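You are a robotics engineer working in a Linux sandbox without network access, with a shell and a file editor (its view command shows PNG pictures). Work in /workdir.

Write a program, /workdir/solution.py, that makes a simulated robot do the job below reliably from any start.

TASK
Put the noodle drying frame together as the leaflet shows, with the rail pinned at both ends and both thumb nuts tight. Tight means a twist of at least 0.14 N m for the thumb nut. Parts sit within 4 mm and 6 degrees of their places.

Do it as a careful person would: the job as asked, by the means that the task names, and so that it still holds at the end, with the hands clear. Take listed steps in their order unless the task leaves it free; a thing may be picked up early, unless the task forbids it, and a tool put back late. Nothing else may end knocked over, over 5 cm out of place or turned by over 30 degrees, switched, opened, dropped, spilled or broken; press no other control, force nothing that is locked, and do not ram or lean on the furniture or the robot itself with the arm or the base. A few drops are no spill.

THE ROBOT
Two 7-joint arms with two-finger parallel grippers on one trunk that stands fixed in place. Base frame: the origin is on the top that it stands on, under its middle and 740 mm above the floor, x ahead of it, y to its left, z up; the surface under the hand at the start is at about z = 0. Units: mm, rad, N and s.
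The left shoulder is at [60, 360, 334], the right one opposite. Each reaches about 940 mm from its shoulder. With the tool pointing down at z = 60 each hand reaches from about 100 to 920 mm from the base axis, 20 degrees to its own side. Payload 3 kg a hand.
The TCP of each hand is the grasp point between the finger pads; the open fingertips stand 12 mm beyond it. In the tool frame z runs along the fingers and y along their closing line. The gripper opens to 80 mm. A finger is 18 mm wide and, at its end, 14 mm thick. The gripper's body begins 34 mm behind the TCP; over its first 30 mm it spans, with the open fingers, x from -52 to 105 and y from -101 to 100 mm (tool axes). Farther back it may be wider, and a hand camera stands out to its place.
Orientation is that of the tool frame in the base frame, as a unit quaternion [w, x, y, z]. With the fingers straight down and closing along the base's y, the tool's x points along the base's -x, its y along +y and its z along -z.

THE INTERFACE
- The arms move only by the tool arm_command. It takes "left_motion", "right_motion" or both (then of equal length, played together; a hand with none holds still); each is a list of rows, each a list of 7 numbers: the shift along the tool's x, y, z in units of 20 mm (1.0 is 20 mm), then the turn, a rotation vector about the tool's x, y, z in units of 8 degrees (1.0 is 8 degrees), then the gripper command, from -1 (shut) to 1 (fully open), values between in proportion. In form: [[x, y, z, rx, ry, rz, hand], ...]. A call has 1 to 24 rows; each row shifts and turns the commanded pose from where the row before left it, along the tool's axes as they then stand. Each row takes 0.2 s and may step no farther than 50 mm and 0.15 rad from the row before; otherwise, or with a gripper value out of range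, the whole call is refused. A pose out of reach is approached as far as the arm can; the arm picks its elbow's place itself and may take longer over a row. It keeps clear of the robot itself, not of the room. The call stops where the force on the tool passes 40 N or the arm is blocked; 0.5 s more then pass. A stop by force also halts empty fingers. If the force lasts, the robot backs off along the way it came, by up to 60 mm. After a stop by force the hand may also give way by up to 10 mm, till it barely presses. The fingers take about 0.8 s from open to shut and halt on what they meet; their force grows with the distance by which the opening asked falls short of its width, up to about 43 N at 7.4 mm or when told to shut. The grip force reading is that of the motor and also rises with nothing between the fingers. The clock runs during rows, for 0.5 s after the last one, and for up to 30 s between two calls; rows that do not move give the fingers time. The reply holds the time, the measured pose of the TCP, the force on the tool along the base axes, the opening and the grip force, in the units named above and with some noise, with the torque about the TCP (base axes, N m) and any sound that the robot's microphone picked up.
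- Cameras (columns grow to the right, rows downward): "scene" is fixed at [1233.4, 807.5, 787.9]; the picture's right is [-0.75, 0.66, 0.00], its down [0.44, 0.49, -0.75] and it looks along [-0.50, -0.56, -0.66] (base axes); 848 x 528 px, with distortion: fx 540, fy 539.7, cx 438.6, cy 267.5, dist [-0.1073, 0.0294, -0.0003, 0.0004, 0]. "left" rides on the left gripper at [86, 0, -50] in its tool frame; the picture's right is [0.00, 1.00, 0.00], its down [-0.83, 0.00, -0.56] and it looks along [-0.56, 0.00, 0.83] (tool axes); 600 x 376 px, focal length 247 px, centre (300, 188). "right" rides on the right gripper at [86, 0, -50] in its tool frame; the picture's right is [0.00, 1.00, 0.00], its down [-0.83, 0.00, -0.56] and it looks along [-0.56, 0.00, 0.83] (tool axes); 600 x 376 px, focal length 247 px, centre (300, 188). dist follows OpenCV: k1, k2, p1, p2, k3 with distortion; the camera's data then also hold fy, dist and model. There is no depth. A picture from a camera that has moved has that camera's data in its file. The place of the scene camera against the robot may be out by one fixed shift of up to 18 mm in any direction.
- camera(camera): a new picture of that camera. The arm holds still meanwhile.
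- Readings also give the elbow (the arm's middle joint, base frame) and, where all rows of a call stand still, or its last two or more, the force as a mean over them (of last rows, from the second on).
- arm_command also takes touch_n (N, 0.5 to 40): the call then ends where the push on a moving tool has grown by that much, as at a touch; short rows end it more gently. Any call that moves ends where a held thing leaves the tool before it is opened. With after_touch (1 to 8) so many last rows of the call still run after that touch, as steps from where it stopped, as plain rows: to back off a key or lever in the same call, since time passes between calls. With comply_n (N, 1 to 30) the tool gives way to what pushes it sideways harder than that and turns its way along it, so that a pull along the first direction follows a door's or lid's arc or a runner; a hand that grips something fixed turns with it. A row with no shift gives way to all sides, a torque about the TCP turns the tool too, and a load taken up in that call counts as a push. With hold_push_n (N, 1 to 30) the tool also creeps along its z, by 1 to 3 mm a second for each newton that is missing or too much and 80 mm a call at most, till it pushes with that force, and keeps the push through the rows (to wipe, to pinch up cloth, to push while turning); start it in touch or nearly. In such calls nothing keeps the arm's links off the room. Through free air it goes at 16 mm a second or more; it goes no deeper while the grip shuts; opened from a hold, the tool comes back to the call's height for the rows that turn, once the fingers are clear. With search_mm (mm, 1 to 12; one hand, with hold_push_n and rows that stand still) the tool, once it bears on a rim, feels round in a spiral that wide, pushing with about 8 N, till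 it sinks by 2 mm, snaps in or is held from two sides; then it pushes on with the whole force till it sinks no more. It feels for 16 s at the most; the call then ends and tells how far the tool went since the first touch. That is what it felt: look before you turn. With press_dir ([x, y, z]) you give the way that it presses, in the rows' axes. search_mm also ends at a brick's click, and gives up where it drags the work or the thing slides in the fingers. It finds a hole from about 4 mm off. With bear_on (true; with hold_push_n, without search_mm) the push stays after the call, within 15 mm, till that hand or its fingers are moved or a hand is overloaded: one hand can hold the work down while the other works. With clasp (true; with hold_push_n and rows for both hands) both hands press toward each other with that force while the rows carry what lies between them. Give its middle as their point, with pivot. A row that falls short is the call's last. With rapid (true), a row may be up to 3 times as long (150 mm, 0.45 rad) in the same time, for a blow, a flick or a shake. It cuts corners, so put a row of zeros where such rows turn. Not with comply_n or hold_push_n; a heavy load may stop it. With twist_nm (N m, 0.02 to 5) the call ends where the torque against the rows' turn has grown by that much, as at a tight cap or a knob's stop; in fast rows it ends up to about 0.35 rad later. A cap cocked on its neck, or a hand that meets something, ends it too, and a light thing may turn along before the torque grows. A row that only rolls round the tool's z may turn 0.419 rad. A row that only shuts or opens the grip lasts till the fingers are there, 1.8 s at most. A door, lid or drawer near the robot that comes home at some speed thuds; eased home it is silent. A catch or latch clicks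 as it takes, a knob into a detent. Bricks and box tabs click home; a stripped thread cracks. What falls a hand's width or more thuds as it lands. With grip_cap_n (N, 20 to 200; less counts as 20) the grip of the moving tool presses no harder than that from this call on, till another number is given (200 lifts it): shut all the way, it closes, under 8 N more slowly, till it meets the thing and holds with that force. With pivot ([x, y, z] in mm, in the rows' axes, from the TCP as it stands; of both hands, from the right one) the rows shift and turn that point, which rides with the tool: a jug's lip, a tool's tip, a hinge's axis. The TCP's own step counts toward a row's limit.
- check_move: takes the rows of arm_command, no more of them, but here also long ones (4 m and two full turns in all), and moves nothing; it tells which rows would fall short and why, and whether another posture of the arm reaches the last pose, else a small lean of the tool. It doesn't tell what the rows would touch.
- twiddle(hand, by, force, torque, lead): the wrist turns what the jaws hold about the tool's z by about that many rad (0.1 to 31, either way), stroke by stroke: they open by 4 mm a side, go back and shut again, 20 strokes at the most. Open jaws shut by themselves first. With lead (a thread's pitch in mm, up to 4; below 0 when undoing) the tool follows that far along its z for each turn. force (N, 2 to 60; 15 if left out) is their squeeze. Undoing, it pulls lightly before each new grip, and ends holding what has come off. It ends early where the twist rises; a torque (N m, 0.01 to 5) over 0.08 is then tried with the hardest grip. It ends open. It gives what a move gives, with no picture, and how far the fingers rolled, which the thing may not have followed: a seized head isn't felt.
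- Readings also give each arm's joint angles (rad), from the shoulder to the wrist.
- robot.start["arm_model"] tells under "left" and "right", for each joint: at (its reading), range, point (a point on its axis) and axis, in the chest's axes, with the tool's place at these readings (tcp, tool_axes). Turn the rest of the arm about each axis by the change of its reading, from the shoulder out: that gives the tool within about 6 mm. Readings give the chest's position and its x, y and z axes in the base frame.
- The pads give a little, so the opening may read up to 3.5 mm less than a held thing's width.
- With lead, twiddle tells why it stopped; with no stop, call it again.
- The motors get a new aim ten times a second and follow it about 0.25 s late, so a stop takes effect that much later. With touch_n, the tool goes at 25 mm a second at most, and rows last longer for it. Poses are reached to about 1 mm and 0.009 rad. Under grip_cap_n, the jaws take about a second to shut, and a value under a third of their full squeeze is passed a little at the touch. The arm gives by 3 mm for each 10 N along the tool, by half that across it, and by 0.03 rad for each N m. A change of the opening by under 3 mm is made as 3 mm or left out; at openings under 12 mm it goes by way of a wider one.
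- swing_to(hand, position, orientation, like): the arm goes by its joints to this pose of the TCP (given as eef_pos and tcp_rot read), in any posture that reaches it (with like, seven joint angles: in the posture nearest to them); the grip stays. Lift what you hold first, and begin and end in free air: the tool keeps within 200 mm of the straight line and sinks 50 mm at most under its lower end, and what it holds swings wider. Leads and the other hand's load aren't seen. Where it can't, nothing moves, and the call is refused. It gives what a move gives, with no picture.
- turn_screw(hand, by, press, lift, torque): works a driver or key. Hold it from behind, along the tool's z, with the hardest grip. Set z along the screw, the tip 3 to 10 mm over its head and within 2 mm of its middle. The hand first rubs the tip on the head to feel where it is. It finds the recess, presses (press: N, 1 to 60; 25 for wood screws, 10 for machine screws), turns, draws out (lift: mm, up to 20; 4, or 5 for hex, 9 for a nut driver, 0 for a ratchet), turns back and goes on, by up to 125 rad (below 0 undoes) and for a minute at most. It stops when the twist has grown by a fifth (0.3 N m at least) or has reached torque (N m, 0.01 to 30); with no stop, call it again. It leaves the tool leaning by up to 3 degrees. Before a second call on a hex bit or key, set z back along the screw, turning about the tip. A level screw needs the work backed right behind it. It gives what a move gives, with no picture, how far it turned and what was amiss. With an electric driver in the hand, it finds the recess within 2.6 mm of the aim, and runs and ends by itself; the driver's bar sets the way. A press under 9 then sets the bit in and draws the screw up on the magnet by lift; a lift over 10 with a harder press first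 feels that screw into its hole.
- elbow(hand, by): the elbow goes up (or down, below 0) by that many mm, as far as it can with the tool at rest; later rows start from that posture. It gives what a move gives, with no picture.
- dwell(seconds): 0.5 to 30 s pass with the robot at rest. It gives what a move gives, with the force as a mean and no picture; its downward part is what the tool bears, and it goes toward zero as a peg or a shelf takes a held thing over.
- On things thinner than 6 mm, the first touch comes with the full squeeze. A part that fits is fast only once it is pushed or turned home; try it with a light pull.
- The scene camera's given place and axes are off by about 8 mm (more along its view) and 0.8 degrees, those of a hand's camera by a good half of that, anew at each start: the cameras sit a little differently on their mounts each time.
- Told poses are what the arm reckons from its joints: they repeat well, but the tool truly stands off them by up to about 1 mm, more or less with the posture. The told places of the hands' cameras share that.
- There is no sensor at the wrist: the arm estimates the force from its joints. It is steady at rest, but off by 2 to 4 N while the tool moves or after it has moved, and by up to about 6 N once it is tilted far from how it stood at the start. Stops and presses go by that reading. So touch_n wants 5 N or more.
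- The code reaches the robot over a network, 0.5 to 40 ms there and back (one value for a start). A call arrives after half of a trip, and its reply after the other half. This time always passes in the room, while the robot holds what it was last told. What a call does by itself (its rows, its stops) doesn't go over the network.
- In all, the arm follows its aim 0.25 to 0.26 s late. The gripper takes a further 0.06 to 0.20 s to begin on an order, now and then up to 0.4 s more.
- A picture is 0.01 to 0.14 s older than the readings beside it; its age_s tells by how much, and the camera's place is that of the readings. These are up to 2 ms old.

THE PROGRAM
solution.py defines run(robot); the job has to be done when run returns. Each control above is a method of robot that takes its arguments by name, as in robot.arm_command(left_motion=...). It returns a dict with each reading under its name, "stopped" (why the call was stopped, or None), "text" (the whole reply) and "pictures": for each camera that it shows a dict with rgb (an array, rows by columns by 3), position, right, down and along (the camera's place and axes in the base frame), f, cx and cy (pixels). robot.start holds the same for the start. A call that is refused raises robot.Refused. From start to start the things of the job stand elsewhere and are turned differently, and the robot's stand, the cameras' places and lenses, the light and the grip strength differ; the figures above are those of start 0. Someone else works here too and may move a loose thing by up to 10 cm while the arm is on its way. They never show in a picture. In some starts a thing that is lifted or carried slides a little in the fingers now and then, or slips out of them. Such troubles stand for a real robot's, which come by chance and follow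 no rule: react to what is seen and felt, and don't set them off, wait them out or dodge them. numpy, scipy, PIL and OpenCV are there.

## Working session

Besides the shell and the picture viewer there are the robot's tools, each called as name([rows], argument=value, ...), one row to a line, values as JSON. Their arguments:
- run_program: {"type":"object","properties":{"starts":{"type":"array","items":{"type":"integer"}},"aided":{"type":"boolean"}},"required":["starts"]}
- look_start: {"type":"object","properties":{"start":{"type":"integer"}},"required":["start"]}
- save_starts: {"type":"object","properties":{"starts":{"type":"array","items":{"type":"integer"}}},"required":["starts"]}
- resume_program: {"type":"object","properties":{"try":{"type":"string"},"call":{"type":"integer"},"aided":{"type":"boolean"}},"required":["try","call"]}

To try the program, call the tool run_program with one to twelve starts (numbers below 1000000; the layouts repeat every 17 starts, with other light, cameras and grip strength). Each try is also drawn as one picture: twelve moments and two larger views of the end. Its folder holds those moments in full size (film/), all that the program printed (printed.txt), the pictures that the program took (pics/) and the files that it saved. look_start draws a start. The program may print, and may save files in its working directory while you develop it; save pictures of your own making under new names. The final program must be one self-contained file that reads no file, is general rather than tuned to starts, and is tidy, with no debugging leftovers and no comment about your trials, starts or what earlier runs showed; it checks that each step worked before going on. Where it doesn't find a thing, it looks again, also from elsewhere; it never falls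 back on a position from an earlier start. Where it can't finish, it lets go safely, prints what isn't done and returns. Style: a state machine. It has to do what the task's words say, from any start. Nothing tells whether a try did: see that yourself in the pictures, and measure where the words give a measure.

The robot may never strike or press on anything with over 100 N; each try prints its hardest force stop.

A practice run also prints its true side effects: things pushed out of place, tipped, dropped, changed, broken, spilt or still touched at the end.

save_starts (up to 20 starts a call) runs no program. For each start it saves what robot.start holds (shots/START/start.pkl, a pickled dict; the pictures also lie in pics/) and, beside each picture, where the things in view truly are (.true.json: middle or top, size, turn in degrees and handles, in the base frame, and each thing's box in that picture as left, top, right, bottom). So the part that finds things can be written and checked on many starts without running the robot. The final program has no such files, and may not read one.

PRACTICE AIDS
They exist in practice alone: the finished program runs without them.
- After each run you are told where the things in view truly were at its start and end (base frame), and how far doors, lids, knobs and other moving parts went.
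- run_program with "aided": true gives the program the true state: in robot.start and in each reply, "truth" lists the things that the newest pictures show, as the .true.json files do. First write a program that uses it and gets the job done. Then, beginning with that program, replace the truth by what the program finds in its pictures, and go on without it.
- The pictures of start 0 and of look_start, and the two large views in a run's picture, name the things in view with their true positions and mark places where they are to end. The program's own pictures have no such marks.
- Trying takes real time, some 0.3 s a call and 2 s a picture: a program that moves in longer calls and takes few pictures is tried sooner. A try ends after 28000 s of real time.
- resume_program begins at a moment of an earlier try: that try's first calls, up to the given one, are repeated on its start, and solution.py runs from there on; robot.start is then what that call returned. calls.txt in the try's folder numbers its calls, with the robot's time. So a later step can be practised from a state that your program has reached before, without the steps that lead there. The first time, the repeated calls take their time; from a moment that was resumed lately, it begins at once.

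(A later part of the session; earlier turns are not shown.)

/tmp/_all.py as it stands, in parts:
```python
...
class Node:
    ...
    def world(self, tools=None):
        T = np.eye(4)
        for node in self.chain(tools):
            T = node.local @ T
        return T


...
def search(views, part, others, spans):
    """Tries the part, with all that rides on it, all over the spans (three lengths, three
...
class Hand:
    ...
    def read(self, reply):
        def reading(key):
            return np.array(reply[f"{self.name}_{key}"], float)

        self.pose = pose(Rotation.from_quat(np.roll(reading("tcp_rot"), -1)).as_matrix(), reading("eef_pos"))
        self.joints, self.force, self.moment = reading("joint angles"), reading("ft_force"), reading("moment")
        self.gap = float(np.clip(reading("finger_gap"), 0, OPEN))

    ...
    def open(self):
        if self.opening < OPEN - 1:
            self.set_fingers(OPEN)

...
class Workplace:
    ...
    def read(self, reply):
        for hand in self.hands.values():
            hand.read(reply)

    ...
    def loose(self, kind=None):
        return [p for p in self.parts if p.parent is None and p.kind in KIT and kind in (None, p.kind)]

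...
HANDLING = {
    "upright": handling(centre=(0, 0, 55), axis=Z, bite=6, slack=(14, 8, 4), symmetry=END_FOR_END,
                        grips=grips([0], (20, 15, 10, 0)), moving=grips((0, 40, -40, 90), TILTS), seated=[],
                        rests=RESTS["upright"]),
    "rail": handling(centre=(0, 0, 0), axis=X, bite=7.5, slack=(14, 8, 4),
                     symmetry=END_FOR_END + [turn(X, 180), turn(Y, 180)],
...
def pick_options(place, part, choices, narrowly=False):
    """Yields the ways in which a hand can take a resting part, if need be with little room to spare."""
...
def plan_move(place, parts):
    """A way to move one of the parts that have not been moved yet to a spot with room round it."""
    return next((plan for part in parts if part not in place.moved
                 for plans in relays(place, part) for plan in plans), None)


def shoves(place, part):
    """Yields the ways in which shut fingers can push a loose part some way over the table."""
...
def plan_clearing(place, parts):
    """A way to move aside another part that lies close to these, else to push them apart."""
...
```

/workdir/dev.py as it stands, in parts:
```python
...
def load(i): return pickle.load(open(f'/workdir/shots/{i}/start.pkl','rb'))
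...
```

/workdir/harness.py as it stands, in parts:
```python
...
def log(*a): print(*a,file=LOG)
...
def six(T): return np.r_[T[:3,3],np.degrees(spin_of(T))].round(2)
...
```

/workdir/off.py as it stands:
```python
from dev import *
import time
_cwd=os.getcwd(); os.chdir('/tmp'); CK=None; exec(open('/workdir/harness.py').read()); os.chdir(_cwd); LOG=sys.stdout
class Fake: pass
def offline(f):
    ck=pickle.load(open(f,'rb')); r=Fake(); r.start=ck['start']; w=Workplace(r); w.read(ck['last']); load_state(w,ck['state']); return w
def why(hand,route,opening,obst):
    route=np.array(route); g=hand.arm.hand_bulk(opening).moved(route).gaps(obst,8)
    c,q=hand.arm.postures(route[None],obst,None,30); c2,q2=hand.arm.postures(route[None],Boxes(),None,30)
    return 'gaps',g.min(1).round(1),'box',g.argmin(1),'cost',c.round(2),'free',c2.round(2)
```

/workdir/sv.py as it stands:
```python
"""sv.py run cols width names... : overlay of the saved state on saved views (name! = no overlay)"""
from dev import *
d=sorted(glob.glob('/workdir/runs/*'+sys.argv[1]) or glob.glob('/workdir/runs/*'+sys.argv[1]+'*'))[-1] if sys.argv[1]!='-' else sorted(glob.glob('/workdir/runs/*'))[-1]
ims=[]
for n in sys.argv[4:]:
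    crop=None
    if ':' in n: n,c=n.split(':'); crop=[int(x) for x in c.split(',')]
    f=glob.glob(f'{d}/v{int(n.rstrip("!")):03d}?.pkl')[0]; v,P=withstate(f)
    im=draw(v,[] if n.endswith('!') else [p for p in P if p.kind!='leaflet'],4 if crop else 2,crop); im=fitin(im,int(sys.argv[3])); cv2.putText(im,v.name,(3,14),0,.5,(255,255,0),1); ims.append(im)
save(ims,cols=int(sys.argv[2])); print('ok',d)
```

```bash
cd /workdir && grep -n "PLAN\|TROUBLE\|CHECKPOINT\|FETCH\|SEEK\|GONE\|SLID" runs/043_start115/log.txt | cut -c1-200 | head -50; grep -B22 "TROUBLE the nut has slipped" runs/043_start115/log.txt | cut -c1-170
```

```text
69:CHECKPOINT 00 call 49 cpu 16.2
70:FETCH nut inf False
71:PLAN nut left 6.92 [893.88  72.87  -0.  ] [ -2.82   1.03  23.98 160.56 -28.31  58.44] [444. 626.   0.] cpu 38.5
84:TROUBLE the nut has slipped out of the fingers
124:SEEK 892.9173105856764 73.28153443469047 [('nut', [854.74, -28.59, 0.0, -0.0, -0.0, 0.0], 0.99), ('nut', [887.24, 108.39, 16.0, -0.0, 180.0, -0.0], 0.97)] []
125:FETCH nut inf True
126:PLAN nut right 2.38 [854.74 -28.59   0.  ] [  -2.82   -1.03   18.99 -163.66  -28.86  -51.6 ] [ 624. -418.    0.] cpu 59.7
165:FETCH nut inf True
166:PLAN upright left 0.61 [861.51 334.91   8.01] [  -8.84   -0.     55.   -147.44   -0.01 -103.24] False cpu 83.6
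216:CHECKPOINT 01 call 132 cpu 84.6
217:PLAN upright left 0.2 [804.78 403.16   8.02] [  -8.83   -0.     55.   -147.44   -0.02 -103.24] False cpu 85.0
259:CHECKPOINT 02 call 154 cpu 86.0
260:PLAN rail right 3.38 [800.26 100.63   9.94] [-140.     -0.      6.9     0.    160.      0.02] False cpu 86.2
427:CHECKPOINT 03 call 233 cpu 91.1
455:PLAN pin left 3.06 [756.85 119.21  29.  ] [   3.25    8.93   18.48   76.18 -108.79   37.15] False cpu 101.0
505:CHECKPOINT 04 call 277 cpu 102.3
506:PLAN pin left 0.39 [751.72 237.64  29.  ] [  0.     8.5   17.79  90.73 -90.73  52.38] False cpu 103.7
559:CHECKPOINT 05 call 309 cpu 105.3
560:PLAN arm left 0.22 [719.17 637.82   0.01] [  -0.     -0.     15.   -127.28 -127.28   -0.  ] False cpu 107.5
581:SLID [   0.41    0.03   14.94 -127.59 -126.96    0.02] [-14.91   0.22  14.96 127.58 126.78   0.24] 0.3107819579474874 0.8147451521299337
605:CHECKPOINT 06 call 334 cpu 108.4
606:PLAN arm left 0.07 [611.92 533.34   0.02] [   0.     -0.     15.   -127.28 -127.28   -0.  ] False cpu 108.7
649:CHECKPOINT 07 call 357 cpu 110.0
650:PLAN nut right 30.1 [ 624. -418.    0.] [  0.     0.    16.   163.14 -76.07   0.  ] False cpu 114.8
696:CHECKPOINT 08 call 383 cpu 116.4
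783:TROUBLE no nut can be taken to its place
807:TROUBLE no nut can be taken to its place
830:TROUBLE no nut can be taken to its place
853:TROUBLE no nut can be taken to its place
877:TROUBLE no nut can be taken to its place
900:TROUBLE no nut can be taken to its place
924:TROUBLE no nut can be taken to its place
947:TROUBLE no nut can be taken to its place
970:TROUBLE no nut can be taken to its place
#47 t=61.6 swing l [647.7, 93.8, 173.3] F[0.1, 0.4, -1.3] gap 79.9 {'dq': 0.008} 
#48 t=63.1 swing l [657.8, 38.6, 172.8] F[1.1, -0.4, -2.2] gap 79.9 {'dq': 0.005} 
#49 camera left
   = v011l
  hole left 1 [0. 0. 1.] 449 0.28
SURVEY 10 plank 0.98/1707 block 0.92/477 upright 0.97/661,0.95/680 rail 0.95/1209 arm 0.96/243,0.60/165 rod 0.92/783,0.87/600,0.97/267,0.96/275,0.86/538,0.95/418 pin 0.94
STATE choose
CHECKPOINT 00 call 49 cpu 16.2
FETCH nut inf False
PLAN nut left 6.92 [893.88  72.87  -0.  ] [ -2.82   1.03  23.98 160.56 -28.31  58.44] [444. 626.   0.] cpu 38.5
STATE pick
#50 t=94.5 swing l [786.9, 17.8, 120.1] F[0.6, -0.6, -1.5] gap 79.9 {'dq': 0.037} 
  SWING from [0.225, 0.944, 0.309, 1.319, -0.667, 0.616, -2.534] like [ 0.14  1.29  0.29  0.95 -0.57  0.25 -2.86] to [891.  74.  79.] got [0.122, 1.299, 0.332, 0.941, -0.
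#51 t=95.8 swing l [891.2, 74.5, 79.1] F[0.8, -0.6, -0.8] gap 79.9 {'dq': 0.063} 
#52 camera left
   = v012l
#53 camera scene
   = v013s
#54 t=97.7 arm_c l [889.9, 73.8, 68.7] F[2.0, -0.5, -1.0] gap 33.2 {'rows': 4} 
#55 t=100.5 arm_c l [889.6, 74.1, 24.6] F[2.2, 0.2, -2.1] gap 33.2 {'touch_n': 15, 'rows': 11} 
#56 t=101.6 arm_c l [889.6, 74.1, 24.6] F[2.4, 0.2, -2.1] gap 24.1 {'rows': 2} 
#57 t=102.9 arm_c l [889.5, 74.5, 78.2] F[2.4, 0.5, -2.3] gap 0.0 {'rows': 4} STOP the held thing left the tool; the 
TROUBLE the nut has slipped out of the fingers
```

```bash
cd /workdir && for f in runs/0[34]*/log.txt; do awk -v f=$f '/^PLAN/{k=$2} /arm_c . .*rows.: 4/{lift=$0} /the held thing left/{print f, k, $2,$3,$5,$6,$7; split(lift,a," "); print "      lift",a[2],a[5],a[6],a[7]}' $f; done | paste - - | cut -c1-170
```

```text
runs/032_start31/log.txt rail t=267.8 arm_c [687.8, 1.8, 70.6]	      lift t=267.8 [687.8, 1.8, 70.6]
runs/032_start43/log.txt arm t=520.1 arm_c [720.4, 565.7, 69.4]	      lift t=520.1 [720.4, 565.7, 69.4]
runs/033_start46/log.txt upright t=156.0 arm_c [726.0, 379.2, 72.6]	      lift t=156.0 [726.0, 379.2, 72.6]
runs/034_start38/log.txt upright t=315.9 arm_c [480.2, 208.9, 72.5]	      lift t=315.9 [480.2, 208.9, 72.5]
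runs/034_start48/log.txt nut t=147.6 arm_c [849.2, 67.5, 68.0]	      lift t=142.5 [849.0, 67.8, 63.7]
runs/034_start50/log.txt nut t=115.2 swing [642.7, -36.8, 65.8]	      lift t=113.3 [722.2, -41.4, 70.7]
runs/034_start50/log.txt nut t=185.8 arm_c [835.7, 59.3, 73.6]	      lift t=185.8 [835.7, 59.3, 73.6]
runs/034_start50/log.txt nut t=907.1 swing [613.6, -253.0, 137.9]	      lift t=904.6 [551.5, -57.2, 71.8]
runs/034_start55/log.txt rail t=438.4 arm_c [549.0, -704.6, 71.4]	      lift t=432.8 [549.5, -705.3, 61.9]
runs/034_start63/log.txt pin t=293.3 swing [764.2, 219.3, 165.2]	      lift t=291.4 [772.7, 238.3, 101.5]
runs/035_start63/log.txt rod t=1125.6 swing [541.2, 174.1, 281.4]	      lift t=1122.4 [668.6, -165.2, 79.1]
runs/036_start71/log.txt arm t=423.5 arm_c [646.3, 490.9, 69.9]	      lift t=423.5 [646.3, 490.9, 69.9]
runs/036_start75/log.txt arm t=481.3 swing [792.1, 583.8, 168.9]	      lift t=479.8 [742.4, 758.9, 71.5]
runs/039_start86/log.txt upright t=293.2 arm_c [770.2, 448.2, 70.3]	      lift t=293.2 [770.2, 448.2, 70.3]
runs/039_start86/log.txt nut t=889.1 swing [560.7, 510.3, 165.2]	      lift t=887.3 [403.7, 612.5, 70.7]
runs/039_start89/log.txt nut t=120.1 swing [571.9, -336.4, 72.6]	      lift t=118.5 [584.1, -148.7, 71.8]
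runs/039_start90/log.txt upright t=280.5 arm_c [721.9, 363.7, 72.6]	      lift t=274.9 [721.2, 363.7, 61.8]
runs/041_start107/log.txt nut t=861.6 arm_c [550.7, 624.5, 71.2]	      lift t=861.6 [550.7, 624.5, 71.2]
runs/043_start115/log.txt nut t=102.9 arm_c [889.5, 74.5, 78.2]	      lift t=102.9 [889.5, 74.5, 78.2]
runs/043_start120/log.txt upright t=341.6 arm_c [770.8, 448.6, 73.2]	      lift t=341.6 [770.8, 448.6, 73.2]
runs/043_start123/log.txt upright t=379.8 swing [536.8, 96.0, 131.2]	      lift t=378.4 [473.5, 120.8, 73.2]
```

```bash
cd /workdir && sed -n 160,172p runs/043_start115/log.txt | cut -c1-150; cat > t_.py <<'E'
from off import *
w=offline('runs/043_start115/ck_00.pkl')
s=pickle.load(open('runs/043_start115/ck_01.pkl','rb'))['state']
w1=offline('runs/043_start115/ck_01.pkl')
print(w.table_top)
for p in w1.parts: print(p.kind,six(p.world()))
nut=[p for p in w1.loose('nut') if p.local[0,3]>800][0]
old=w.loose('nut'); 
for p,q in zip(old,w1.loose('nut')): p.local=q.local
nut=[p for p in w.loose('nut') if p.local[0,3]>800][0]
for nar in (False,True):
    print(nar,[(o.hand.name,round(o.cost,2),six(o.grip)) for o in pick_options(w,nut,HANDLING['nut'].moving,nar)])
print(plan_move(w,[nut]))
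print(plan_clearing(w,[nut]))
print([ (p.hand.name,p.cost,six(p.rest)) for p in shoves(w,nut)])
E
python3 t_.py
```

```text
#103 camera right
   = v023r
#104 camera scene
   = v024s
STATE choose
FETCH nut inf True
PLAN upright left 0.61 [861.51 334.91   8.01] [  -8.84   -0.     55.   -147.44   -0.01 -103.24] False cpu 83.6
STATE pick
#105 t=206.3 swing r [603.1, -514.1, 145.3] F[2.1, -0.2, -1.3] gap 79.9 {'dq': 0.004} 
#106 t=207.5 swing r [533.0, -616.6, 235.2] F[0.6, 0.5, -1.5] gap 79.9 {'dq': 0.009} 
#107 t=208.7 swing r [436.3, -687.5, 314.2] F[0.6, -0.3, -1.5] gap 79.9 {'dq': 0.014} 
#108 t=210.1 swing r [330.1, -720.2, 380.4] F[-0.5, -0.6, 0.2] gap 79.9 {'dq': 0.032} 
  SWING from [-0.63, -0.344, -0.267, 2.299, -0.098, 1.175, -1.628] like [-0.36  0.05 -0.23  2.07 -0.03  0.9  -1.03] to [542. 684. 318.] got [-0.487, 0
[[ 220.  948.]
 [-598.  794.]]
leaflet [470.29 125.22   0.05   0.02  -0.     5.18]
plank [636.12 104.03  -0.04   0.    -0.    81.06]
block [876.71 171.11   0.12   0.     0.    90.21]
upright [ 804.78  403.16    8.02 -122.8     9.21  122.81]
upright [617.88 -10.36  28.37  -0.1    0.07  81.09]
rail [800.26 100.63   9.94  -0.01  -0.01  90.06]
arm [611.92 533.34   0.02  -0.    -0.    88.29]
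arm [719.17 637.82   0.01  -0.    -0.   115.66]
rod [ 711.73 -117.92   16.04    0.01   -0.    171.81]
rod [ 705.92 -159.7    16.04    0.     -0.    171.81]
rod [ 681.35 -326.85   16.02    0.     -0.    171.76]
rod [ 686.8  -287.22   16.01    0.     -0.    171.77]
rod [ 699.29 -201.5    16.04    0.01    0.    171.76]
rod [ 693.29 -243.19   16.02    0.      0.    171.78]
pin [756.85 119.21  29.     0.    -0.    -2.13]
pin [751.72 237.64  29.     0.    -0.   -13.82]
nut [ 624. -418.    0.    0.    0.    0.]
nut [887.24 108.39  16.    -0.   180.    -0.  ]
False []
True []
None
None
[]
```

```bash
cd /workdir && grep -h "inspect rod\|inspect rail\|seated rod\|ASTRAY\|  skew" runs/043_start124/log.txt | tail -24 | cut -c1-170; grep -h JUDGE runs/03[69]*/log.txt runs/04[13]*/log.txt | awk -F'|' '{split($6,a," "); m=0; for(i=2;i<=7;i++) if(a[i]>m) m=a[i]; if(m<20) printf "%s ",m}'; echo; tail -5 runs/043_start124/log.txt | cut -c1-200; ls runs/043_start124/pics | tail -8
```

```text
  skew [np.float64(-0.04), np.float64(-0.1), np.float64(-0.1), np.float64(0.03)]
seated rod [-0.    0.22  0.81 -0.    0.    0.03] host [590.87 133.67  -0.57  -0.    -0.   104.29]
seated rod [-0.    0.03  1.04 -0.    0.24  0.16] host [590.97 133.5   -0.19   0.    -0.01 104.25]
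seated rod [-0.    0.28  1.2  -0.    0.28  0.05] host [591.13 133.05  -0.15   0.01  -0.01 104.36]
seated rod [-0.    0.52  0.92 -0.    0.29 -0.01] host [591.26 133.04  -0.02   0.01  -0.01 104.4 ]
seated rod [ 0.    0.31  0.62 -0.   -0.16 -0.02] host [590.56 135.97   1.02   0.01  -0.01 104.41]
seated rod [-0.    0.05  1.11  0.    0.36 -0.01] host [591.   133.04  -0.01   0.01   0.   104.49]
  skew [np.float64(-0.18), np.float64(-0.08), np.float64(-0.29), np.float64(0.05)]
  inspect rod [-0.86  0.9   0.4   0.    0.02  0.1 ] 0.86 252 [0.99 1.  ]
  inspect rod [-2.17  0.82  0.32  0.    0.05  0.12] 0.88 257 [1. 1.]
  inspect rod [-0.64  0.36  0.52  0.    0.03  0.1 ] 0.92 245 [0.99 1.  ]
  inspect rod [ 0.2  -0.03  0.43  0.    0.07  0.04] 0.96 247 [0.99 1.  ]
  inspect rod [-1.79 -0.03  0.32 -0.   -0.02  0.05] 0.93 267 [1. 1.]
  inspect rod [ 1.51 -0.01  0.73 -0.    0.06  0.04] 0.9 258 [0.99 1.  ]
2.2 3.1 2.4 2.5 1.6 1.2 3.8 1.8 1.9 2.6 1.4 2.3 1.6 0.8 3.1 2.7 3.0 2.8 1.0 2.8 1.9 1.8 1.7 1.4 1.4 2.1 1.7 1.6 2.0 2.1 2.0 1.6 1.2 2.1 2.0 1.8 1.6 1.1 1.7 1.7 2.1 1.3 4.0 2.2 
#670 t=1282.3 swing r [329.2, -718.9, 380.4] F[-0.2, 0.9, 0.0] gap 80.0 {'dq': 0.051} 
#671 camera left
#672 camera right
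#673 camera scene
JUDGE upright 0.7 1.9 | rail 2.1 | pin 1.2 2.6 | arm 1.1 1.8 | nut 0.6 1.8 | rod 1.5 3.0 0.8 2.3 4.0 2.8 t 1282.3 yaw [0, 0] [1] [0, 0] [0, 1, 1, 0, 1, 0]
697_scene.json
697_scene.png
703_left.json
703_left.png
704_right.json
704_right.png
705_scene.json
705_scene.png
```

```bash
cd /workdir && awk '/^PLAN|^REACH/{print $1,$2,$3} /aim inhand/{print "   aim", $0} /^seated/{print "   ",$0} /SHIFTED/{print}' runs/043_start124/log.txt | sed 's/aim inhand.*host/host/; s/\] host/] H/' | cut -c1-130 | tail -42; grep -n "def levelled" -A6 src/*.py; cat src/c_fitting.py | sed -n 100,230p
```

```text
PLAN pin left
   aim   host [ 0.77  0.16 97.79 -0.31  0.07  0.03]
    seated pin [-0.31  0.18  0.88 -0.09 -0.08 -0.  ] H [-0.18  0.18 97.86 -0.26 -0.05 -0.04]
PLAN arm left
SHIFTED rail [-0.17  0.39 97.8  -0.28 -0.05 -0.05] [ 1.83  0.34 97.7  -0.32 -0.09 -0.07] 450 456
   aim   host [-115.95   -0.04   28.05    0.02    0.17   -0.15]
    seated arm [ 0.06 -0.05  0.98 -0.28 -0.12  0.  ] H [-115.98   -0.02   27.97    0.13    0.15    0.04]
PLAN arm left
   aim   host [115.92  -0.04  27.98  -0.04  -0.25   0.14]
    seated arm [ 0.18 -0.07  0.54 -0.21  0.38  0.23] H [115.89  -0.02  27.92  -0.12  -0.15  -0.16]
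PLAN nut left
PLAN nut left
   aim   host [115.81   0.05  28.12  -0.09   0.12  -0.3 ]
    seated nut [ 0.18  0.1   8.15 -0.55  0.41  0.  ] H [115.76  -0.13  28.21  -0.21   0.2   -0.33]
REACH nut left
SHIFTED arm [  0.01   0.22 170.24  -0.24   0.23  -0.93] [ -0.25   0.2  170.19  -0.09   0.47   0.69] 738 843
REACH arm left
    seated arm [-0.08  0.4   0.73 -0.22  0.03  0.35] H [115.88   0.15  28.15   0.26  -0.09  -0.08]
PLAN nut left
   aim   host [-116.01   -0.03   28.33    0.34    0.22    0.11]
    seated nut [-0.17 -0.06  7.91  0.56 -0.21  0.  ] H [-115.87    0.1    28.3     0.37    0.16   -0.02]
REACH nut left
REACH arm left
    seated arm [ 0.02 -0.34  0.51 -0.13 -0.03 -0.24] H [-115.99   -0.16   28.14   -0.13    0.05   -0.07]
PLAN rod right
   aim   host [590.79 133.48  -0.65  -0.     0.01 104.32]
    seated rod [-0.    0.22  0.81 -0.    0.    0.03] H [590.87 133.67  -0.57  -0.    -0.   104.29]
PLAN rod right
   aim   host [590.97 133.46   0.17  -0.01   0.   104.25]
    seated rod [-0.    0.03  1.04 -0.    0.24  0.16] H [590.97 133.5   -0.19   0.    -0.01 104.25]
PLAN rod right
   aim   host [590.83 133.51   0.06   0.     0.   104.4 ]
    seated rod [-0.    0.28  1.2  -0.    0.28  0.05] H [591.13 133.05  -0.15   0.01  -0.01 104.36]
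PLAN rod right
   aim   host [591.08 132.12   0.41  -0.     0.01 104.38]
    seated rod [-0.    0.52  0.92 -0.    0.29 -0.01] H [591.26 133.04  -0.02   0.01  -0.01 104.4 ]
PLAN rod right
   aim   host [590.77 135.58   0.93   0.    -0.   104.4 ]
    seated rod [ 0.    0.31  0.62 -0.   -0.16 -0.02] H [590.56 135.97   1.02   0.01  -0.01 104.41]
PLAN rod right
   aim   host [590.97 133.89   0.2    0.     0.01 104.47]
    seated rod [-0.    0.05  1.11  0.    0.36 -0.01] H [591.   133.04  -0.01   0.01   0.   104.49]
src/a_geometry.py:87:def levelled(T):
src/a_geometry.py-88-    """The pose set flat on the table."""
src/a_geometry.py-89-    return shift(*T[:2, 3], 0) @ turn(Z, heading(T[:3, 0]))
src/a_geometry.py-90-
src/a_geometry.py-91-
src/a_geometry.py-92-def aligned(a, b):
src/a_geometry.py-93-    """The smallest turn that takes the direction a into b."""
        merit = peaks * np.sqrt(np.minimum(middle, 40)) * np.exp(-0.5 * (offsets / reach) ** 2)
        rows, best = np.arange(len(points)), merit.argmax(1)
        low, top, high = (slope[rows, best + k] for k in range(3))
        found = offsets[best] + 0.25 * (high - low) / np.maximum(2 * top - low - high, 1e-3)
        hit = merit[rows, best] > 0
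        return SimpleNamespace(view=self, part=part, points=points, normals=normals, hit=hit,
                               targets=pixels + np.where(hit, found, 0)[:, None] * normals,
                               errors=np.where(hit, found, np.inf), weights=e.weights[keep],
                               trust=hit * e.weights[keep] * np.minimum(top / 12, 1))


def pivot_of(node):
    """The point that a node turns about when it is corrected, in its parent's axes."""
    if not isinstance(node, Part) or isinstance(node.parent, Part):
        return node.local[:3, 3].copy()
    return np.zeros(3) if isinstance(node.parent, str) else carry(node.local, node.shape.middle())


def search(views, part, others, spans):
    """Tries the part, with all that rides on it, all over the spans (three lengths, three
    angles, either way) and leaves it where its edges lie best on those of the views."""
    group = [part] + [other for other in others if other.rides_on(part)]
    squares = (carry(part.local, part.shape.edges[:, :3]) - pivot_of(part)) ** 2
    scale = np.r_[1, 1, 1, np.radians(np.sqrt((squares.sum(1, keepdims=True) - squares).max(0)))]
    spans = np.array(spans) * scale
    step = 2.0
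    while np.prod(2 * np.floor(spans / step + 0.3) + 1) > 2500:
        step *= 1.2
    while True:
        grid = np.array(list(itertools.product(*[np.arange(-n, n + 1) for n in np.floor(spans / step + 0.3)])))
        grid = grid * step / scale
        turns, pivot = Rotation.from_rotvec(grid[:, 3:], degrees=True).as_matrix(), pivot_of(part)
        score = -1e-6 * (grid ** 2).sum(1)
        for view in views:
            to_parent, edges = part.local @ inverse(part.world(view.tools)), []
            for member in group:
                e = view.visible_edges(member, [part, *others])
                points = carry(to_parent @ member.world(view.tools), e.points)
                edges.append(np.c_[points, e.normals, e.weights][e.convex])
            edges = np.vstack(edges)
            if len(edges) < 4:
                continue
            every, camera = len(edges) // 130 + 1, to_parent @ view.camera
            points, (nx, ny, weights) = edges[::every, :3], edges[::every, 3:].T
            pixels = view.project((points - pivot) @ turns.transpose(0, 2, 1) + pivot + grid[:, None, :3], camera)
            distance = length(points.mean(0) - camera[:3, 3])
            field = sample(view.edge_field(0.55 * step * view.focal[0] / distance), pixels)
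            score += (field * np.c_[nx * nx - ny * ny, 2 * nx * ny]).sum(2) @ weights * every
        best = score.argmax()
        part.local = about(pivot, pose(turns[best], grid[best, :3])) @ part.local
        if step <= 2.0:
            return
        spans, step = np.minimum(spans, 1.2 * step), max(step / 2.4, 2.0)


def search_in(axes, views, part, others, spans):
    """The same for a loose part, with the spans given in other axes than the room's."""
    part.attach(Node(axes), inverse(axes) @ part.local)
    search(views, part, others, spans)
    part.attach(None, part.world())


def twist_rows(node, pivot, tools, points, gradients):
    """How residuals change with a node's shift and turn in its parent's axes."""
    parent = node.world(tools) @ inverse(node.local)
    g = gradients @ parent[:3, :3]
    return np.hstack([g, np.cross(carry(inverse(parent), points) - pivot, g)])


class Agreement:
    """How much of the parts' edges a fit has met in the pictures."""

    def __init__(self, matches):
        self.matches = matches

    def expected(self, *parts):
        return sum(m.weights.sum() for m in self.matches if m.part in parts)

    def amount(self, *parts):
        return sum(m.weights[np.abs(m.errors) < 1.0].sum() for m in self.matches if m.part in parts)

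    def share(self, *parts):
        return self.amount(*parts) / max(self.expected(*parts), 1e-6)

    def under(self, share, *parts):
        """Whether the parts should show well and less than this share of them does."""
        return self.expected(*parts) > 12 and self.share(*parts) < share


def fit(views, parts, free, others=(), reaches=(4, 2.5, 1.5), given=None):
    """Moves the free nodes till the parts' edges lie on those in the views.

    free gives for each node how far it may be off: three lengths and three angles,
    in its parent's axes. Edges are matched anew within each of the reaches (pixels),
    unless matches are given."""
    nodes = list(free)
    slot = {node: slice(6 * k, 6 * k + 6) for k, node in enumerate(nodes)}
    first = {node: node.local if node.anchor is None else node.anchor for node in nodes}
    pivot = {node: pivot_of(node) for node in nodes}
    stiffness = np.concatenate([np.r_[s[:3], np.radians(s[3:])] for s in free.values()]) ** -2.0
    screens = list(parts) + [o for o in others if o not in parts]
    for reach in reaches:
        matches = given or [view.match(part, screens, reach) for view in views for part in parts]
        for scale in (reach / 2, reach / 3, reach / 4):
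            H, b = np.diag(stiffness), np.zeros(len(stiffness))
            for node in nodes:
                moved = node.local @ inverse(first[node])
                b[slot[node]] = np.r_[carry(moved, pivot[node]) - pivot[node], spin_of(moved)]
            b *= stiffness
            for m in matches:
                if not m.hit.any():
                    continue
                view, camera = m.view, m.view.camera
                points = carry(m.part.world(view.tools), m.points)
                local = carry(inverse(camera), points)
                errors = ((view.project(points, camera) - m.targets) * m.normals).sum(1)
                g = m.normals * view.focal / local[:, 2:]
                g = np.c_[g, -(g * local[:, :2]).sum(1) / local[:, 2]] @ camera[:3, :3].T
                J = np.zeros((len(points), len(b)))
                for sign, owner in ((1, m.part), (-1, view.mount)):
                    for node in owner.chain(view.tools):
                        if node in slot:
                            J[:, slot[node]] += sign * twist_rows(node, pivot[node], view.tools, points, g)
                w = m.trust / (1 + (errors / scale) ** 2) / 0.8 ** 2
                H += J.T @ (J * w[:, None])
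                b += J.T @ (w * errors)
            step = -np.linalg.solve(H, b)
            for node in nodes:
                s = step[slot[node]]
                node.local = about(pivot[node], pose(spin(s[3:]), s[:3])) @ node.local
    return Agreement(matches)
```

```bash
cd /workdir && cat > t_.py <<'E'
import glob,re,numpy as np
np.set_printoptions(precision=1,suppress=True,linewidth=200)
rows=[]
for f in sorted(glob.glob('runs/03[69]*/log.txt')+glob.glob('runs/04[13]*/log.txt')):
    t=open(f).read(); blocks=t.split('STATE inspect')[1:]
    ins=[[[float(x) for x in m.split()] for m in re.findall(r'inspect rod \[([^\]]*)\]',b)] for b in blocks]
    ins=[np.array(i)[::-1] for i in ins if len(i)==6]
    j=re.search(r'JUDGE.*\| rod ([^t]*) t',t)
    if not ins or not j: continue
    tr=np.array(j.group(1).split(),float)
    e=lambda i:np.linalg.norm(i[:,:3]*(1,1,.5),axis=1)
    rows.append((e(ins[0]),e(ins[-1]),tr))
    if tr.max()>2.4 or len(ins)>1: print(f[5:18],len(ins),'x0',ins[0][:,0],'x',ins[-1][:,0],'y',ins[-1][:,1],'true',tr)
a=np.array(rows)
for th in (1.5,1.8,2.0,2.2,2.4): print(th,(a[:,0]>th).sum()/len(a))
print(len(a),np.percentile(a[:,2],(50,90,99)))
E
python3 t_.py
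```

```text
036_start71/l 1 x0 [ 1.3  2.4 -0.1 -0.5  0.5 -1.7] x [ 1.3  2.4 -0.1 -0.5  0.5 -1.7] y [ 0.1 -0.1  0.2  0.3  0.6  0.2] true [3.1 1.6 1.2 1.2 1.4 0.4]
036_start72/l 5 x0 [ 1.7  2.2  1.8 -0.1  4.1 -6.8] x [ 1.9  1.9  1.6 -1.   2.1 -1.8] y [0.5 0.5 1.  0.4 1.4 1.7] true [2.4 1.5 1.9 1.9 1.7 1.5]
036_start75/l 1 x0 [-0.3  0.6 -0.1  0.9  1.8  0.9] x [-0.3  0.6 -0.1  0.9  1.8  0.9] y [-0.2 -0.5 -0.3 -0.4 -0.3  0. ] true [0.4 0.7 0.3 1.2 2.5 1.2]
036_start78/l 1 x0 [ 2.3  2.3  1.9  1.7  0.7 -2. ] x [ 2.3  2.3  1.9  1.7  0.7 -2. ] y [-0.4 -0.6 -0.3 -0.2  0.2  1. ] true [1.8 1.8 1.9 1.5 1.3 3.8]
036_start80/l 2 x0 [ 0.4 -1.6 -0.3  0.5 -0.8  2.9] x [ 2.3 -1.1  0.3  0.5 -0.8  0.6] y [0.2 0.5 0.3 0.3 0.3 0.2] true [0.2 1.9 0.5 0.8 1.2 1.5]
036_start81/l 1 x0 [-1.3  0.  -0.1  0.5 -0.1  0. ] x [-1.3  0.  -0.1  0.5 -0.1  0. ] y [-0.2  0.   0.3  0.6  0.8  0.5] true [2.6 1.3 1.1 0.6 0.8 1. ]
039_start85/l 2 x0 [ 0.4 -0.1  1.4  1.3  5.9  1.8] x [-0.1  0.1  0.4  0.9 -1.1  0.8] y [0.4 0.5 0.3 0.3 0.1 1. ] true [1.5 1.6 0.7 0.9 1.6 0.7]
039_start88/l 2 x0 [-0.7 -1.1 -1.4 -2.4 -1.2 -1.2] x [-1.2 -1.4 -1.5 -0.  -1.4 -1.7] y [-0.3 -0.2  0.3  1.   1.3 -0. ] true [3.1 2.4 0.8 2.2 1.6 1.1]
039_start89/l 1 x0 [-1.  -0.2 -0.1  0.6  0.5 -0.2] x [-1.  -0.2 -0.1  0.6  0.5 -0.2] y [-0.4 -0.2 -0.   0.6  0.4  0.4] true [0.7 0.7 0.4 1.4 1.5 2.7]
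039_start90/l 1 x0 [-1.1 -0.5  0.7  0.6  1.4 -1.7] x [-1.1 -0.5  0.7  0.6  1.4 -1.7] y [-0.1  0.2  0.2 -0.2  0.   0.2] true [1.5 1.3 0.3 1.3 1.  3. ]
039_start91/l 2 x0 [-2.   0.8  0.5  2.2  2.2  2. ] x [-2.1  0.9  0.2 -1.1  1.2  1. ] y [-0.5 -0.2  0.7 -0.3  1.1  1.3] true [2.8 0.7 1.  2.7 0.8 0.9]
039_start94/l 3 x0 [0.6 2.3 1.5 1.6 1.9 2.2] x [ 1.1  2.2  1.1  1.5  1.7 -0.9] y [-0.3 -0.4  0.4  0.5 -0.1  0.1] true [0.8 2.2 2.1 1.9 2.8 0.8]
039_start98/l 2 x0 [-2.4 -0.7 -0.4 -0.  -0.2 -2.2] x [-0.2 -1.2 -0.6  0.1  0.7 -0.8] y [0.9 1.1 0.6 1.1 0.2 0.3] true [1.1 1.8 1.2 1.1 1.7 1.4]
041_start102/ 4 x0 [  6.9   2.5  -0.9   1.7  25.3 -13.4] x [ 0.2 -0.1 -0.9  1.7  1.2  0.6] y [0.  0.5 0.6 0.3 0.4 0.3] true [0.4 0.8 1.4 1.1 0.7 0.4]
041_start103/ 2 x0 [2.7 1.9 0.6 1.4 0.7 0.7] x [-1.9  0.8  0.3  0.6  0.1 -0.2] y [ 0.3 -0.2  0.1  0.3  0.1  0.5] true [2.1 0.5 0.3 0.9 0.9 0.7]
041_start106/ 2 x0 [ 0.   0.4  1.4 29.2 11.5 -0.2] x [-1.   0.7  0.6 -1.3 -0.7 -0.6] y [-0.7 -0.1 -0.1 -0.5  0.   0.8] true [0.7 0.9 1.9 2.  1.6 1.6]
041_start112/ 2 x0 [ 2.7  2.2 -0.8  1.4  1.3 -0.8] x [ 0.5  1.5 -1.4  1.2  1.  -0.4] y [-0.8  0.2 -0.3  0.2  0.8  0.2] true [0.3 2.1 1.1 1.1 1.6 1.8]
043_start114/ 2 x0 [-1.  -2.3  0.4  1.5 -0.7 -0.6] x [-1.4  0.7  0.4  1.1 -0.8 -0.5] y [-0.5 -0.1  0.4  0.3 -0.3  0.3] true [1.1 2.  0.5 0.5 0.4 1.3]
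043_start116/ 3 x0 [ 2.4  2.5 -0.8 -0.2 -0.5  2.8] x [ 0.1 -0.9 -1.6 -1.4 -1.9 -2.1] y [-0.8 -0.6  0.5  0.1  0.1  0.7] true [1.3 1.3 1.1 0.9 1.8 1.8]
043_start117/ 2 x0 [-0.9  0.6 -0.  -2.5 -2.6 -0.1] x [-0.1  1.   0.5  0.9  1.2  0.2] y [-0.6 -0.4  0.2  0.1  0.4  0.8] true [1.1 0.8 1.  1.4 1.6 0.9]
043_start119/ 2 x0 [-0.7 -0.5  8.   0.7 -0.1  1.5] x [-1.1 -0.2 -1.1  0.3 -0.   1. ] y [-0.4 -0.4  0.2  0.1  0.   0.1] true [1.5 0.7 1.7 0.4 0.8 0.7]
043_start120/ 2 x0 [0.8 1.4 3.  1.5 0.7 1.9] x [ 0.7  1.4 -0.1  1.4  0.3  1.3] y [-0.1 -0.4  0.   0.2  0.4  0.4] true [0.8 0.6 1.7 0.7 0.6 0.7]
043_start124/ 1 x0 [ 1.5 -1.8  0.2 -0.6 -2.2 -0.9] x [ 1.5 -1.8  0.2 -0.6 -2.2 -0.9] y [-0.  -0.  -0.   0.4  0.8  0.9] true [1.5 3.  0.8 2.3 4.  2.8]
043_start125/ 2 x0 [ 1.6  0.5 -0.4  0.8  0.3 -1. ] x [ 1.1  0.3 -0.8  0.1 -0.5 -1.8] y [-0.7  0.  -0.3  0.   0.2  0.2] true [1.9 1.5 1.3 1.2 0.7 2.2]
1.5 1.8181818181818181
1.8 1.1818181818181819
2.0 1.0681818181818181
2.2 0.8863636363636364
2.4 0.6590909090909091
44 [1.1 2.  3.1]
```

```bash
cd /workdir && grep -n "twidd\|screwed\|TROUBLE\|REACH\|seated nut" runs/043_start116/log.txt | cut -c1-230 | head -60
```

```text
381:REACH rail right 0.31 [-22.5    0.01  -0.21] [-157.     -0.      7.18    0.    155.02    0.02]
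638:seated nut [-0.08  0.08  7.16 -0.25 -0.27  0.  ] host [-115.9    -0.14   28.22   -0.05    0.06    0.25]
648:REACH nut left 0.19 [ 0.01 -0.04  6.64] [   0.03   -0.04   16.    -75.94 -162.86   -0.31]
651:#359 t=561.2 twidd l [587.0, 27.8, 241.1] F[-1.3, 1.0, -1.7] gap 38.6 {'by': 12.57, 'lead': 1.0, 'torque': 0.22} 
658:  screwed 12.566 [ 0.12 -0.06  4.65] [[587.0, 27.0, 232.0], [408.0, 661.0, 8.0]]
660:#363 t=611.8 twidd l [586.2, 27.1, 240.0] F[-1.5, 0.1, -0.6] gap 38.5 {'by': 12.57, 'lead': 1.0, 'torque': 0.22} 
667:  screwed 12.566 [ 0.09 -0.11  2.75] [[587.0, 27.0, 230.0], [408.0, 661.0, 8.0]]
669:#367 t=662.1 twidd l [586.5, 27.1, 236.5] F[-1.2, 0.6, -0.7] gap 39.0 {'by': 12.57, 'lead': 1.0, 'torque': 0.22} 
677:  screwed 12.566 [ 0.15 -0.03  0.72] [[587.0, 27.0, 228.0], [408.0, 661.0, 8.0]]
679:#371 t=675.5 twidd l [586.6, 26.6, 236.6] F[-0.2, 2.0, -0.7] gap 36.0 {'by': 12.57, 'lead': 1.0, 'torque': 0.22} STOP the twist at the wrist rose to the
686:  screwed 0.209 [ 0.16 -0.03  1.49] [[587.0, 27.0, 228.0], [408.0, 661.0, 8.0]]
688:#375 t=688.2 twidd l [587.6, 26.9, 237.3] F[-0.2, -0.1, -0.8] gap 36.2 {'by': 12.57, 'lead': 1.0, 'torque': 0.22} STOP the twist at the wrist rose to the
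695:  screwed 0.035 [ 0.06 -0.11  1.82] [[587.0, 27.0, 228.0], [408.0, 661.0, 8.0]]
697:#379 t=700.9 twidd l [589.1, 27.1, 237.0] F[0.7, -0.9, -1.1] gap 36.5 {'by': 12.57, 'lead': 1.0, 'torque': 0.22} STOP the twist at the wrist rose to the
704:  screwed 0.017 [-0.02 -0.11  1.79] [[587.0, 27.0, 228.0], [408.0, 661.0, 8.0]]
706:#383 t=713.5 twidd l [588.1, 26.9, 236.8] F[-1.3, -0.3, -1.5] gap 37.4 {'by': 12.57, 'lead': 1.0, 'torque': 0.22} STOP the twist at the wrist rose to the
713:  screwed 0.035 [-0.01 -0.12  2.04] [[587.0, 27.0, 228.0], [408.0, 661.0, 8.0]]
715:#387 t=728.8 twidd l [588.6, 26.7, 238.2] F[1.0, 1.8, 0.2] gap 38.0 {'by': 12.57, 'lead': 1.0, 'torque': 0.22} STOP the twist at the wrist rose to the
722:  screwed 0.803 [-0.03 -0.13  2.25] [[587.0, 27.0, 228.0], [408.0, 661.0, 8.0]]
724:#391 t=741.1 twidd l [588.4, 27.3, 237.1] F[-0.9, 0.3, 1.6] gap 36.0 {'by': 12.57, 'lead': 1.0, 'torque': 0.22} STOP the twist at the wrist rose to the
731:  screwed 0.035 [ 0.02 -0.15  2.22] [[587.0, 27.0, 228.0], [408.0, 661.0, 8.0]]
733:#395 t=753.8 twidd l [589.2, 27.0, 236.8] F[0.2, 3.1, -0.2] gap 36.2 {'by': 12.57, 'lead': 1.0, 'torque': 0.22} STOP the twist at the wrist rose to the
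740:  screwed 0.035 [ 0.03 -0.04  2.42] [[587.0, 27.0, 228.0], [408.0, 661.0, 8.0]]
742:TROUBLE the nut does not get tight
774:REACH nut left 0.22 [ 0.   -0.07  2.4 ] [   0.     -0.01   16.   -127.26  127.26    0.06]
777:#414 t=787.9 twidd l [587.8, 26.3, 237.6] F[-1.0, 1.3, -0.6] gap 39.0 {'by': 12.57, 'lead': 1.0, 'torque': 0.22} STOP the twist at the wrist rose to the
785:  screwed 0.384 [-0.17 -0.02  1.39] [[587.0, 27.0, 228.0], [408.0, 661.0, 8.0]]
787:#418 t=800.7 twidd l [587.8, 26.6, 235.9] F[-0.9, 0.0, -1.2] gap 36.1 {'by': 12.57, 'lead': 1.0, 'torque': 0.22} STOP the twist at the wrist rose to the
794:  screwed 0.017 [-0.18 -0.01  1.16] [[587.0, 27.0, 228.0], [408.0, 661.0, 8.0]]
805:REACH arm left 0.2 [0.   0.28 0.32] [   0.07   -0.01   17.    126.99 -126.99   -0.79]
865:seated nut [ 0.12 -0.05  7.1   0.36  0.3  -0.  ] host [115.75   0.02  28.1   -0.12   0.16   0.08]
875:REACH nut left 0.08 [0.05 0.03 6.66] [  -0.06    0.03   16.   -155.85   89.98   -0.8 ]
878:#465 t=903.8 twidd l [578.4, 256.9, 240.6] F[-0.6, 1.1, 1.1] gap 36.0 {'by': 12.57, 'lead': 1.0, 'torque': 0.22} 
885:  screwed 12.566 [ 0.3  -0.07  4.92] [[587.0, 27.0, 228.0], [578.0, 257.0, 232.0]]
887:#469 t=952.4 twidd l [579.0, 257.1, 237.6] F[-2.1, 0.9, -2.0] gap 36.0 {'by': 12.57, 'lead': 1.0, 'torque': 0.22} 
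894:  screwed 12.566 [ 0.22 -0.08  2.98] [[587.0, 27.0, 228.0], [578.0, 257.0, 230.0]]
896:#473 t=1008.5 twidd l [578.4, 256.3, 236.4] F[-0.4, 1.1, -2.1] gap 36.0 {'by': 12.57, 'lead': 1.0, 'torque': 0.22} STOP the twist at the wrist rose to the
903:  screwed 11.938 [0.28 0.06 0.53] [[587.0, 27.0, 228.0], [578.0, 257.0, 228.0]]
905:#477 t=1021.0 twidd l [578.4, 256.9, 236.9] F[-1.1, 1.4, -1.0] gap 36.0 {'by': 12.57, 'lead': 1.0, 'torque': 0.22} STOP the twist at the wrist rose to the
912:  screwed 0.035 [0.22 0.03 0.4 ] [[587.0, 27.0, 228.0], [578.0, 257.0, 228.0]]
924:REACH arm left 0.13 [-0.05  0.33  0.06] [  -0.03   -0.02   17.   -127.06  127.05   -0.05]
1252:REACH rod left 1.16 [ 2.35 -0.13  0.6 ] [ -0.01   0.     7.5  179.99   0.     0.11]
1276:REACH rod left 1.25 [2.53 0.38 0.6 ] [  0.04   0.     7.5  179.99  -0.    -0.49]
1303:REACH rod left 1.51 [ 2.79 -0.86  0.74] [  -0.01   -0.      7.5  -179.99    0.     -0.17]
1359:REACH rod left 1.05 [-3.63 -0.38  0.46] [  0.01   0.     7.5  179.99  -0.    -0.07]
1383:REACH rod left 1.03 [-3.61 -0.07  0.37] [  0.08   0.     7.5  179.99  -0.    -0.96]
```

```bash
cd /workdir && grep -n -B26 -A2 "TROUBLE the arm does not get" runs/043_start120/log.txt | grep -v "= v\|camera" | cut -c1-190;  grep -n -B14 -A1 "TROUBLE the arm does not sit" runs/043_start120/log.txt | grep -v "camera" | cut -c1-190
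```

```text
705-#392 t=611.6 swing l [643.4, 242.6, 279.8] F[-0.9, 2.5, 1.1] gap 79.9 {'dq': 0.002} 
706-#393 t=613.0 swing l [702.7, 437.2, 282.7] F[-0.9, 1.2, 1.1] gap 79.9 {'dq': 0.012} 
707-#394 t=614.5 swing l [688.7, 652.1, 280.0] F[-0.6, 0.8, 0.4] gap 79.9 {'dq': 0.008} 
708-#395 t=615.7 swing l [689.3, 651.6, 70.7] F[0.8, 2.1, 1.5] gap 79.9 {'dq': 0.01} 
713-#398 t=617.3 arm_c l [688.9, 650.0, 60.7] F[-1.4, 0.6, 1.9] gap 42.0 {'rows': 4} 
714-#399 t=620.0 arm_c l [689.0, 650.0, 15.3] F[0.0, 0.5, 1.5] gap 42.0 {'touch_n': 15, 'rows': 11} 
715-#400 t=621.9 arm_c l [689.0, 650.1, 15.3] F[-0.3, 0.3, 1.5] gap 27.9 {'rows': 2} 
716-#401 t=623.2 arm_c l [688.8, 650.1, 71.2] F[-0.9, 0.8, 0.2] gap 27.9 {'rows': 4} 
717-STATE join
720-  grip arm 0.54 118
721-#403 t=624.9 swing l [723.4, 418.8, 226.7] F[-1.3, 1.2, 1.8] gap 27.9 {'dq': 0.003} 
722-#404 t=626.9 swing l [640.7, 205.6, 359.8] F[0.4, 2.2, -1.9] gap 27.9 {'dq': 0.018} 
723-#405 t=628.1 swing l [625.2, 58.1, 261.8] F[-2.1, 1.5, -0.2] gap 27.9 {'dq': 0.009} 
726-  grip arm 0.62 135
727-  fit plank 0.98/87 upright 0.69/72,1.00/85 rail 0.98/87 arm 0.96/124,0.61/218
728-  aim inhand [  -0.15    0.01   14.35 -127.36 -127.03    0.26] host [-116.03    0.02   27.93    0.26    0.21    0.2 ]
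729-#407 t=631.3 arm_c l [625.8, 9.3, 247.2] F[1.5, 3.2, 15.6] gap 27.9 {'rows': 12} 
730-#408 t=633.8 arm_c l [623.5, 57.7, 253.5] F[-0.1, 2.5, -1.2] gap 27.9 {'rows': 6} 
731:TROUBLE the arm does not get to its place
732-STATE recover
733-#409 t=635.3 dwell r [330.3, -719.3, 379.7] F[0.5, 1.3, 1.6] gap 79.9 {'seconds': 1} 
747-  inspect arm [ 0.06 -0.08  0.33  0.04  0.44  0.76] 0.95 119 [0.96 0.95]
748-  inspect pin [-0.04 -0.02  0.01  0.03 -0.05 -0.  ] 0.9 4 [1.   0.66]
749-  inspect pin [ 0.01 -0.02 -0.01  0.03  0.    0.  ] 0.94 6 [0.97 0.7 ]
750-  inspect upright [ 0.06 -0.04 -0.05 -0.25  0.52 -0.03] 0.89 89 [0.88 0.83]
751-STATE choose
752-STATE join
754-   = v125l
755-SLID [ -0.03   0.05  14.03 127.43 126.92   0.21] [  -6.89   -0.3     8.42 -126.98 -126.78    1.11] 0.270631140599608 0.4330110093210972
756-#418 t=645.2 swing l [627.6, 178.1, 286.4] F[-3.4, 3.2, 0.1] gap 27.9 {'dq': 0.008} 
757-#419 t=646.5 swing l [616.5, 61.5, 256.0] F[-0.5, 2.1, 0.6] gap 27.9 {'dq': 0.007} 
759-   = v126l
760-  grip arm 0.39 70
761:TROUBLE the arm does not sit in the fingers as it should
762-STATE recover
```

```bash
cd /workdir && sed -n 708,725p runs/043_start120/log.txt | grep "= v"; sed -n 762,800p runs/043_start120/log.txt | grep -v "camera\|swing\|inspect" | cut -c1-170; python3 sv.py 043_start120 2 560 118 120 121 125 && echo ok
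```

```text
   = v118l
   = v119s
   = v120l
   = v121l
STATE recover
#421 t=648.1 dwell r [330.6, -719.1, 379.6] F[0.6, 0.9, 0.9] gap 79.9 {'seconds': 1} 
   = v127l
   = v128l
   = v129s
  fit plank 0.98/109 upright 0.91/110,0.80/89 rail 0.89/75 arm 0.92/187 pin 0.93/6,0.75/4
  skew [np.float64(-0.13), np.float64(0.03), np.float64(0.54)]
STATE choose
STATE put_aside
   = v130l
  grip arm 0.35 64
#431 t=660.3 arm_c l [623.8, 406.4, 137.5] F[-3.8, 4.4, 4.9] gap 27.9 {'touch_n': 7, 'rows': 14} STOP the force on the tool changed by a
#432 t=661.5 arm_c l [623.8, 406.5, 137.5] F[-3.7, 4.5, 4.5] gap 39.9 {'rows': 2} 
#433 t=663.0 arm_c l [623.0, 447.0, 138.3] F[-3.5, 5.1, 3.5] gap 39.9 {'rows': 5} 
#434 t=664.5 arm_c l [623.0, 446.9, 138.2] F[-3.7, 4.7, 3.4] gap 79.9 {'rows': 2} 
   = v131l
   = v132s
STATE choose
PLAN arm left 1.57 [624. 399. 108.] [  0.     3.8   15.   119.27 119.27 -15.7 ] False cpu 174.9
STATE pick
   = v133l
ok /workdir/runs/043_start120
ok
```

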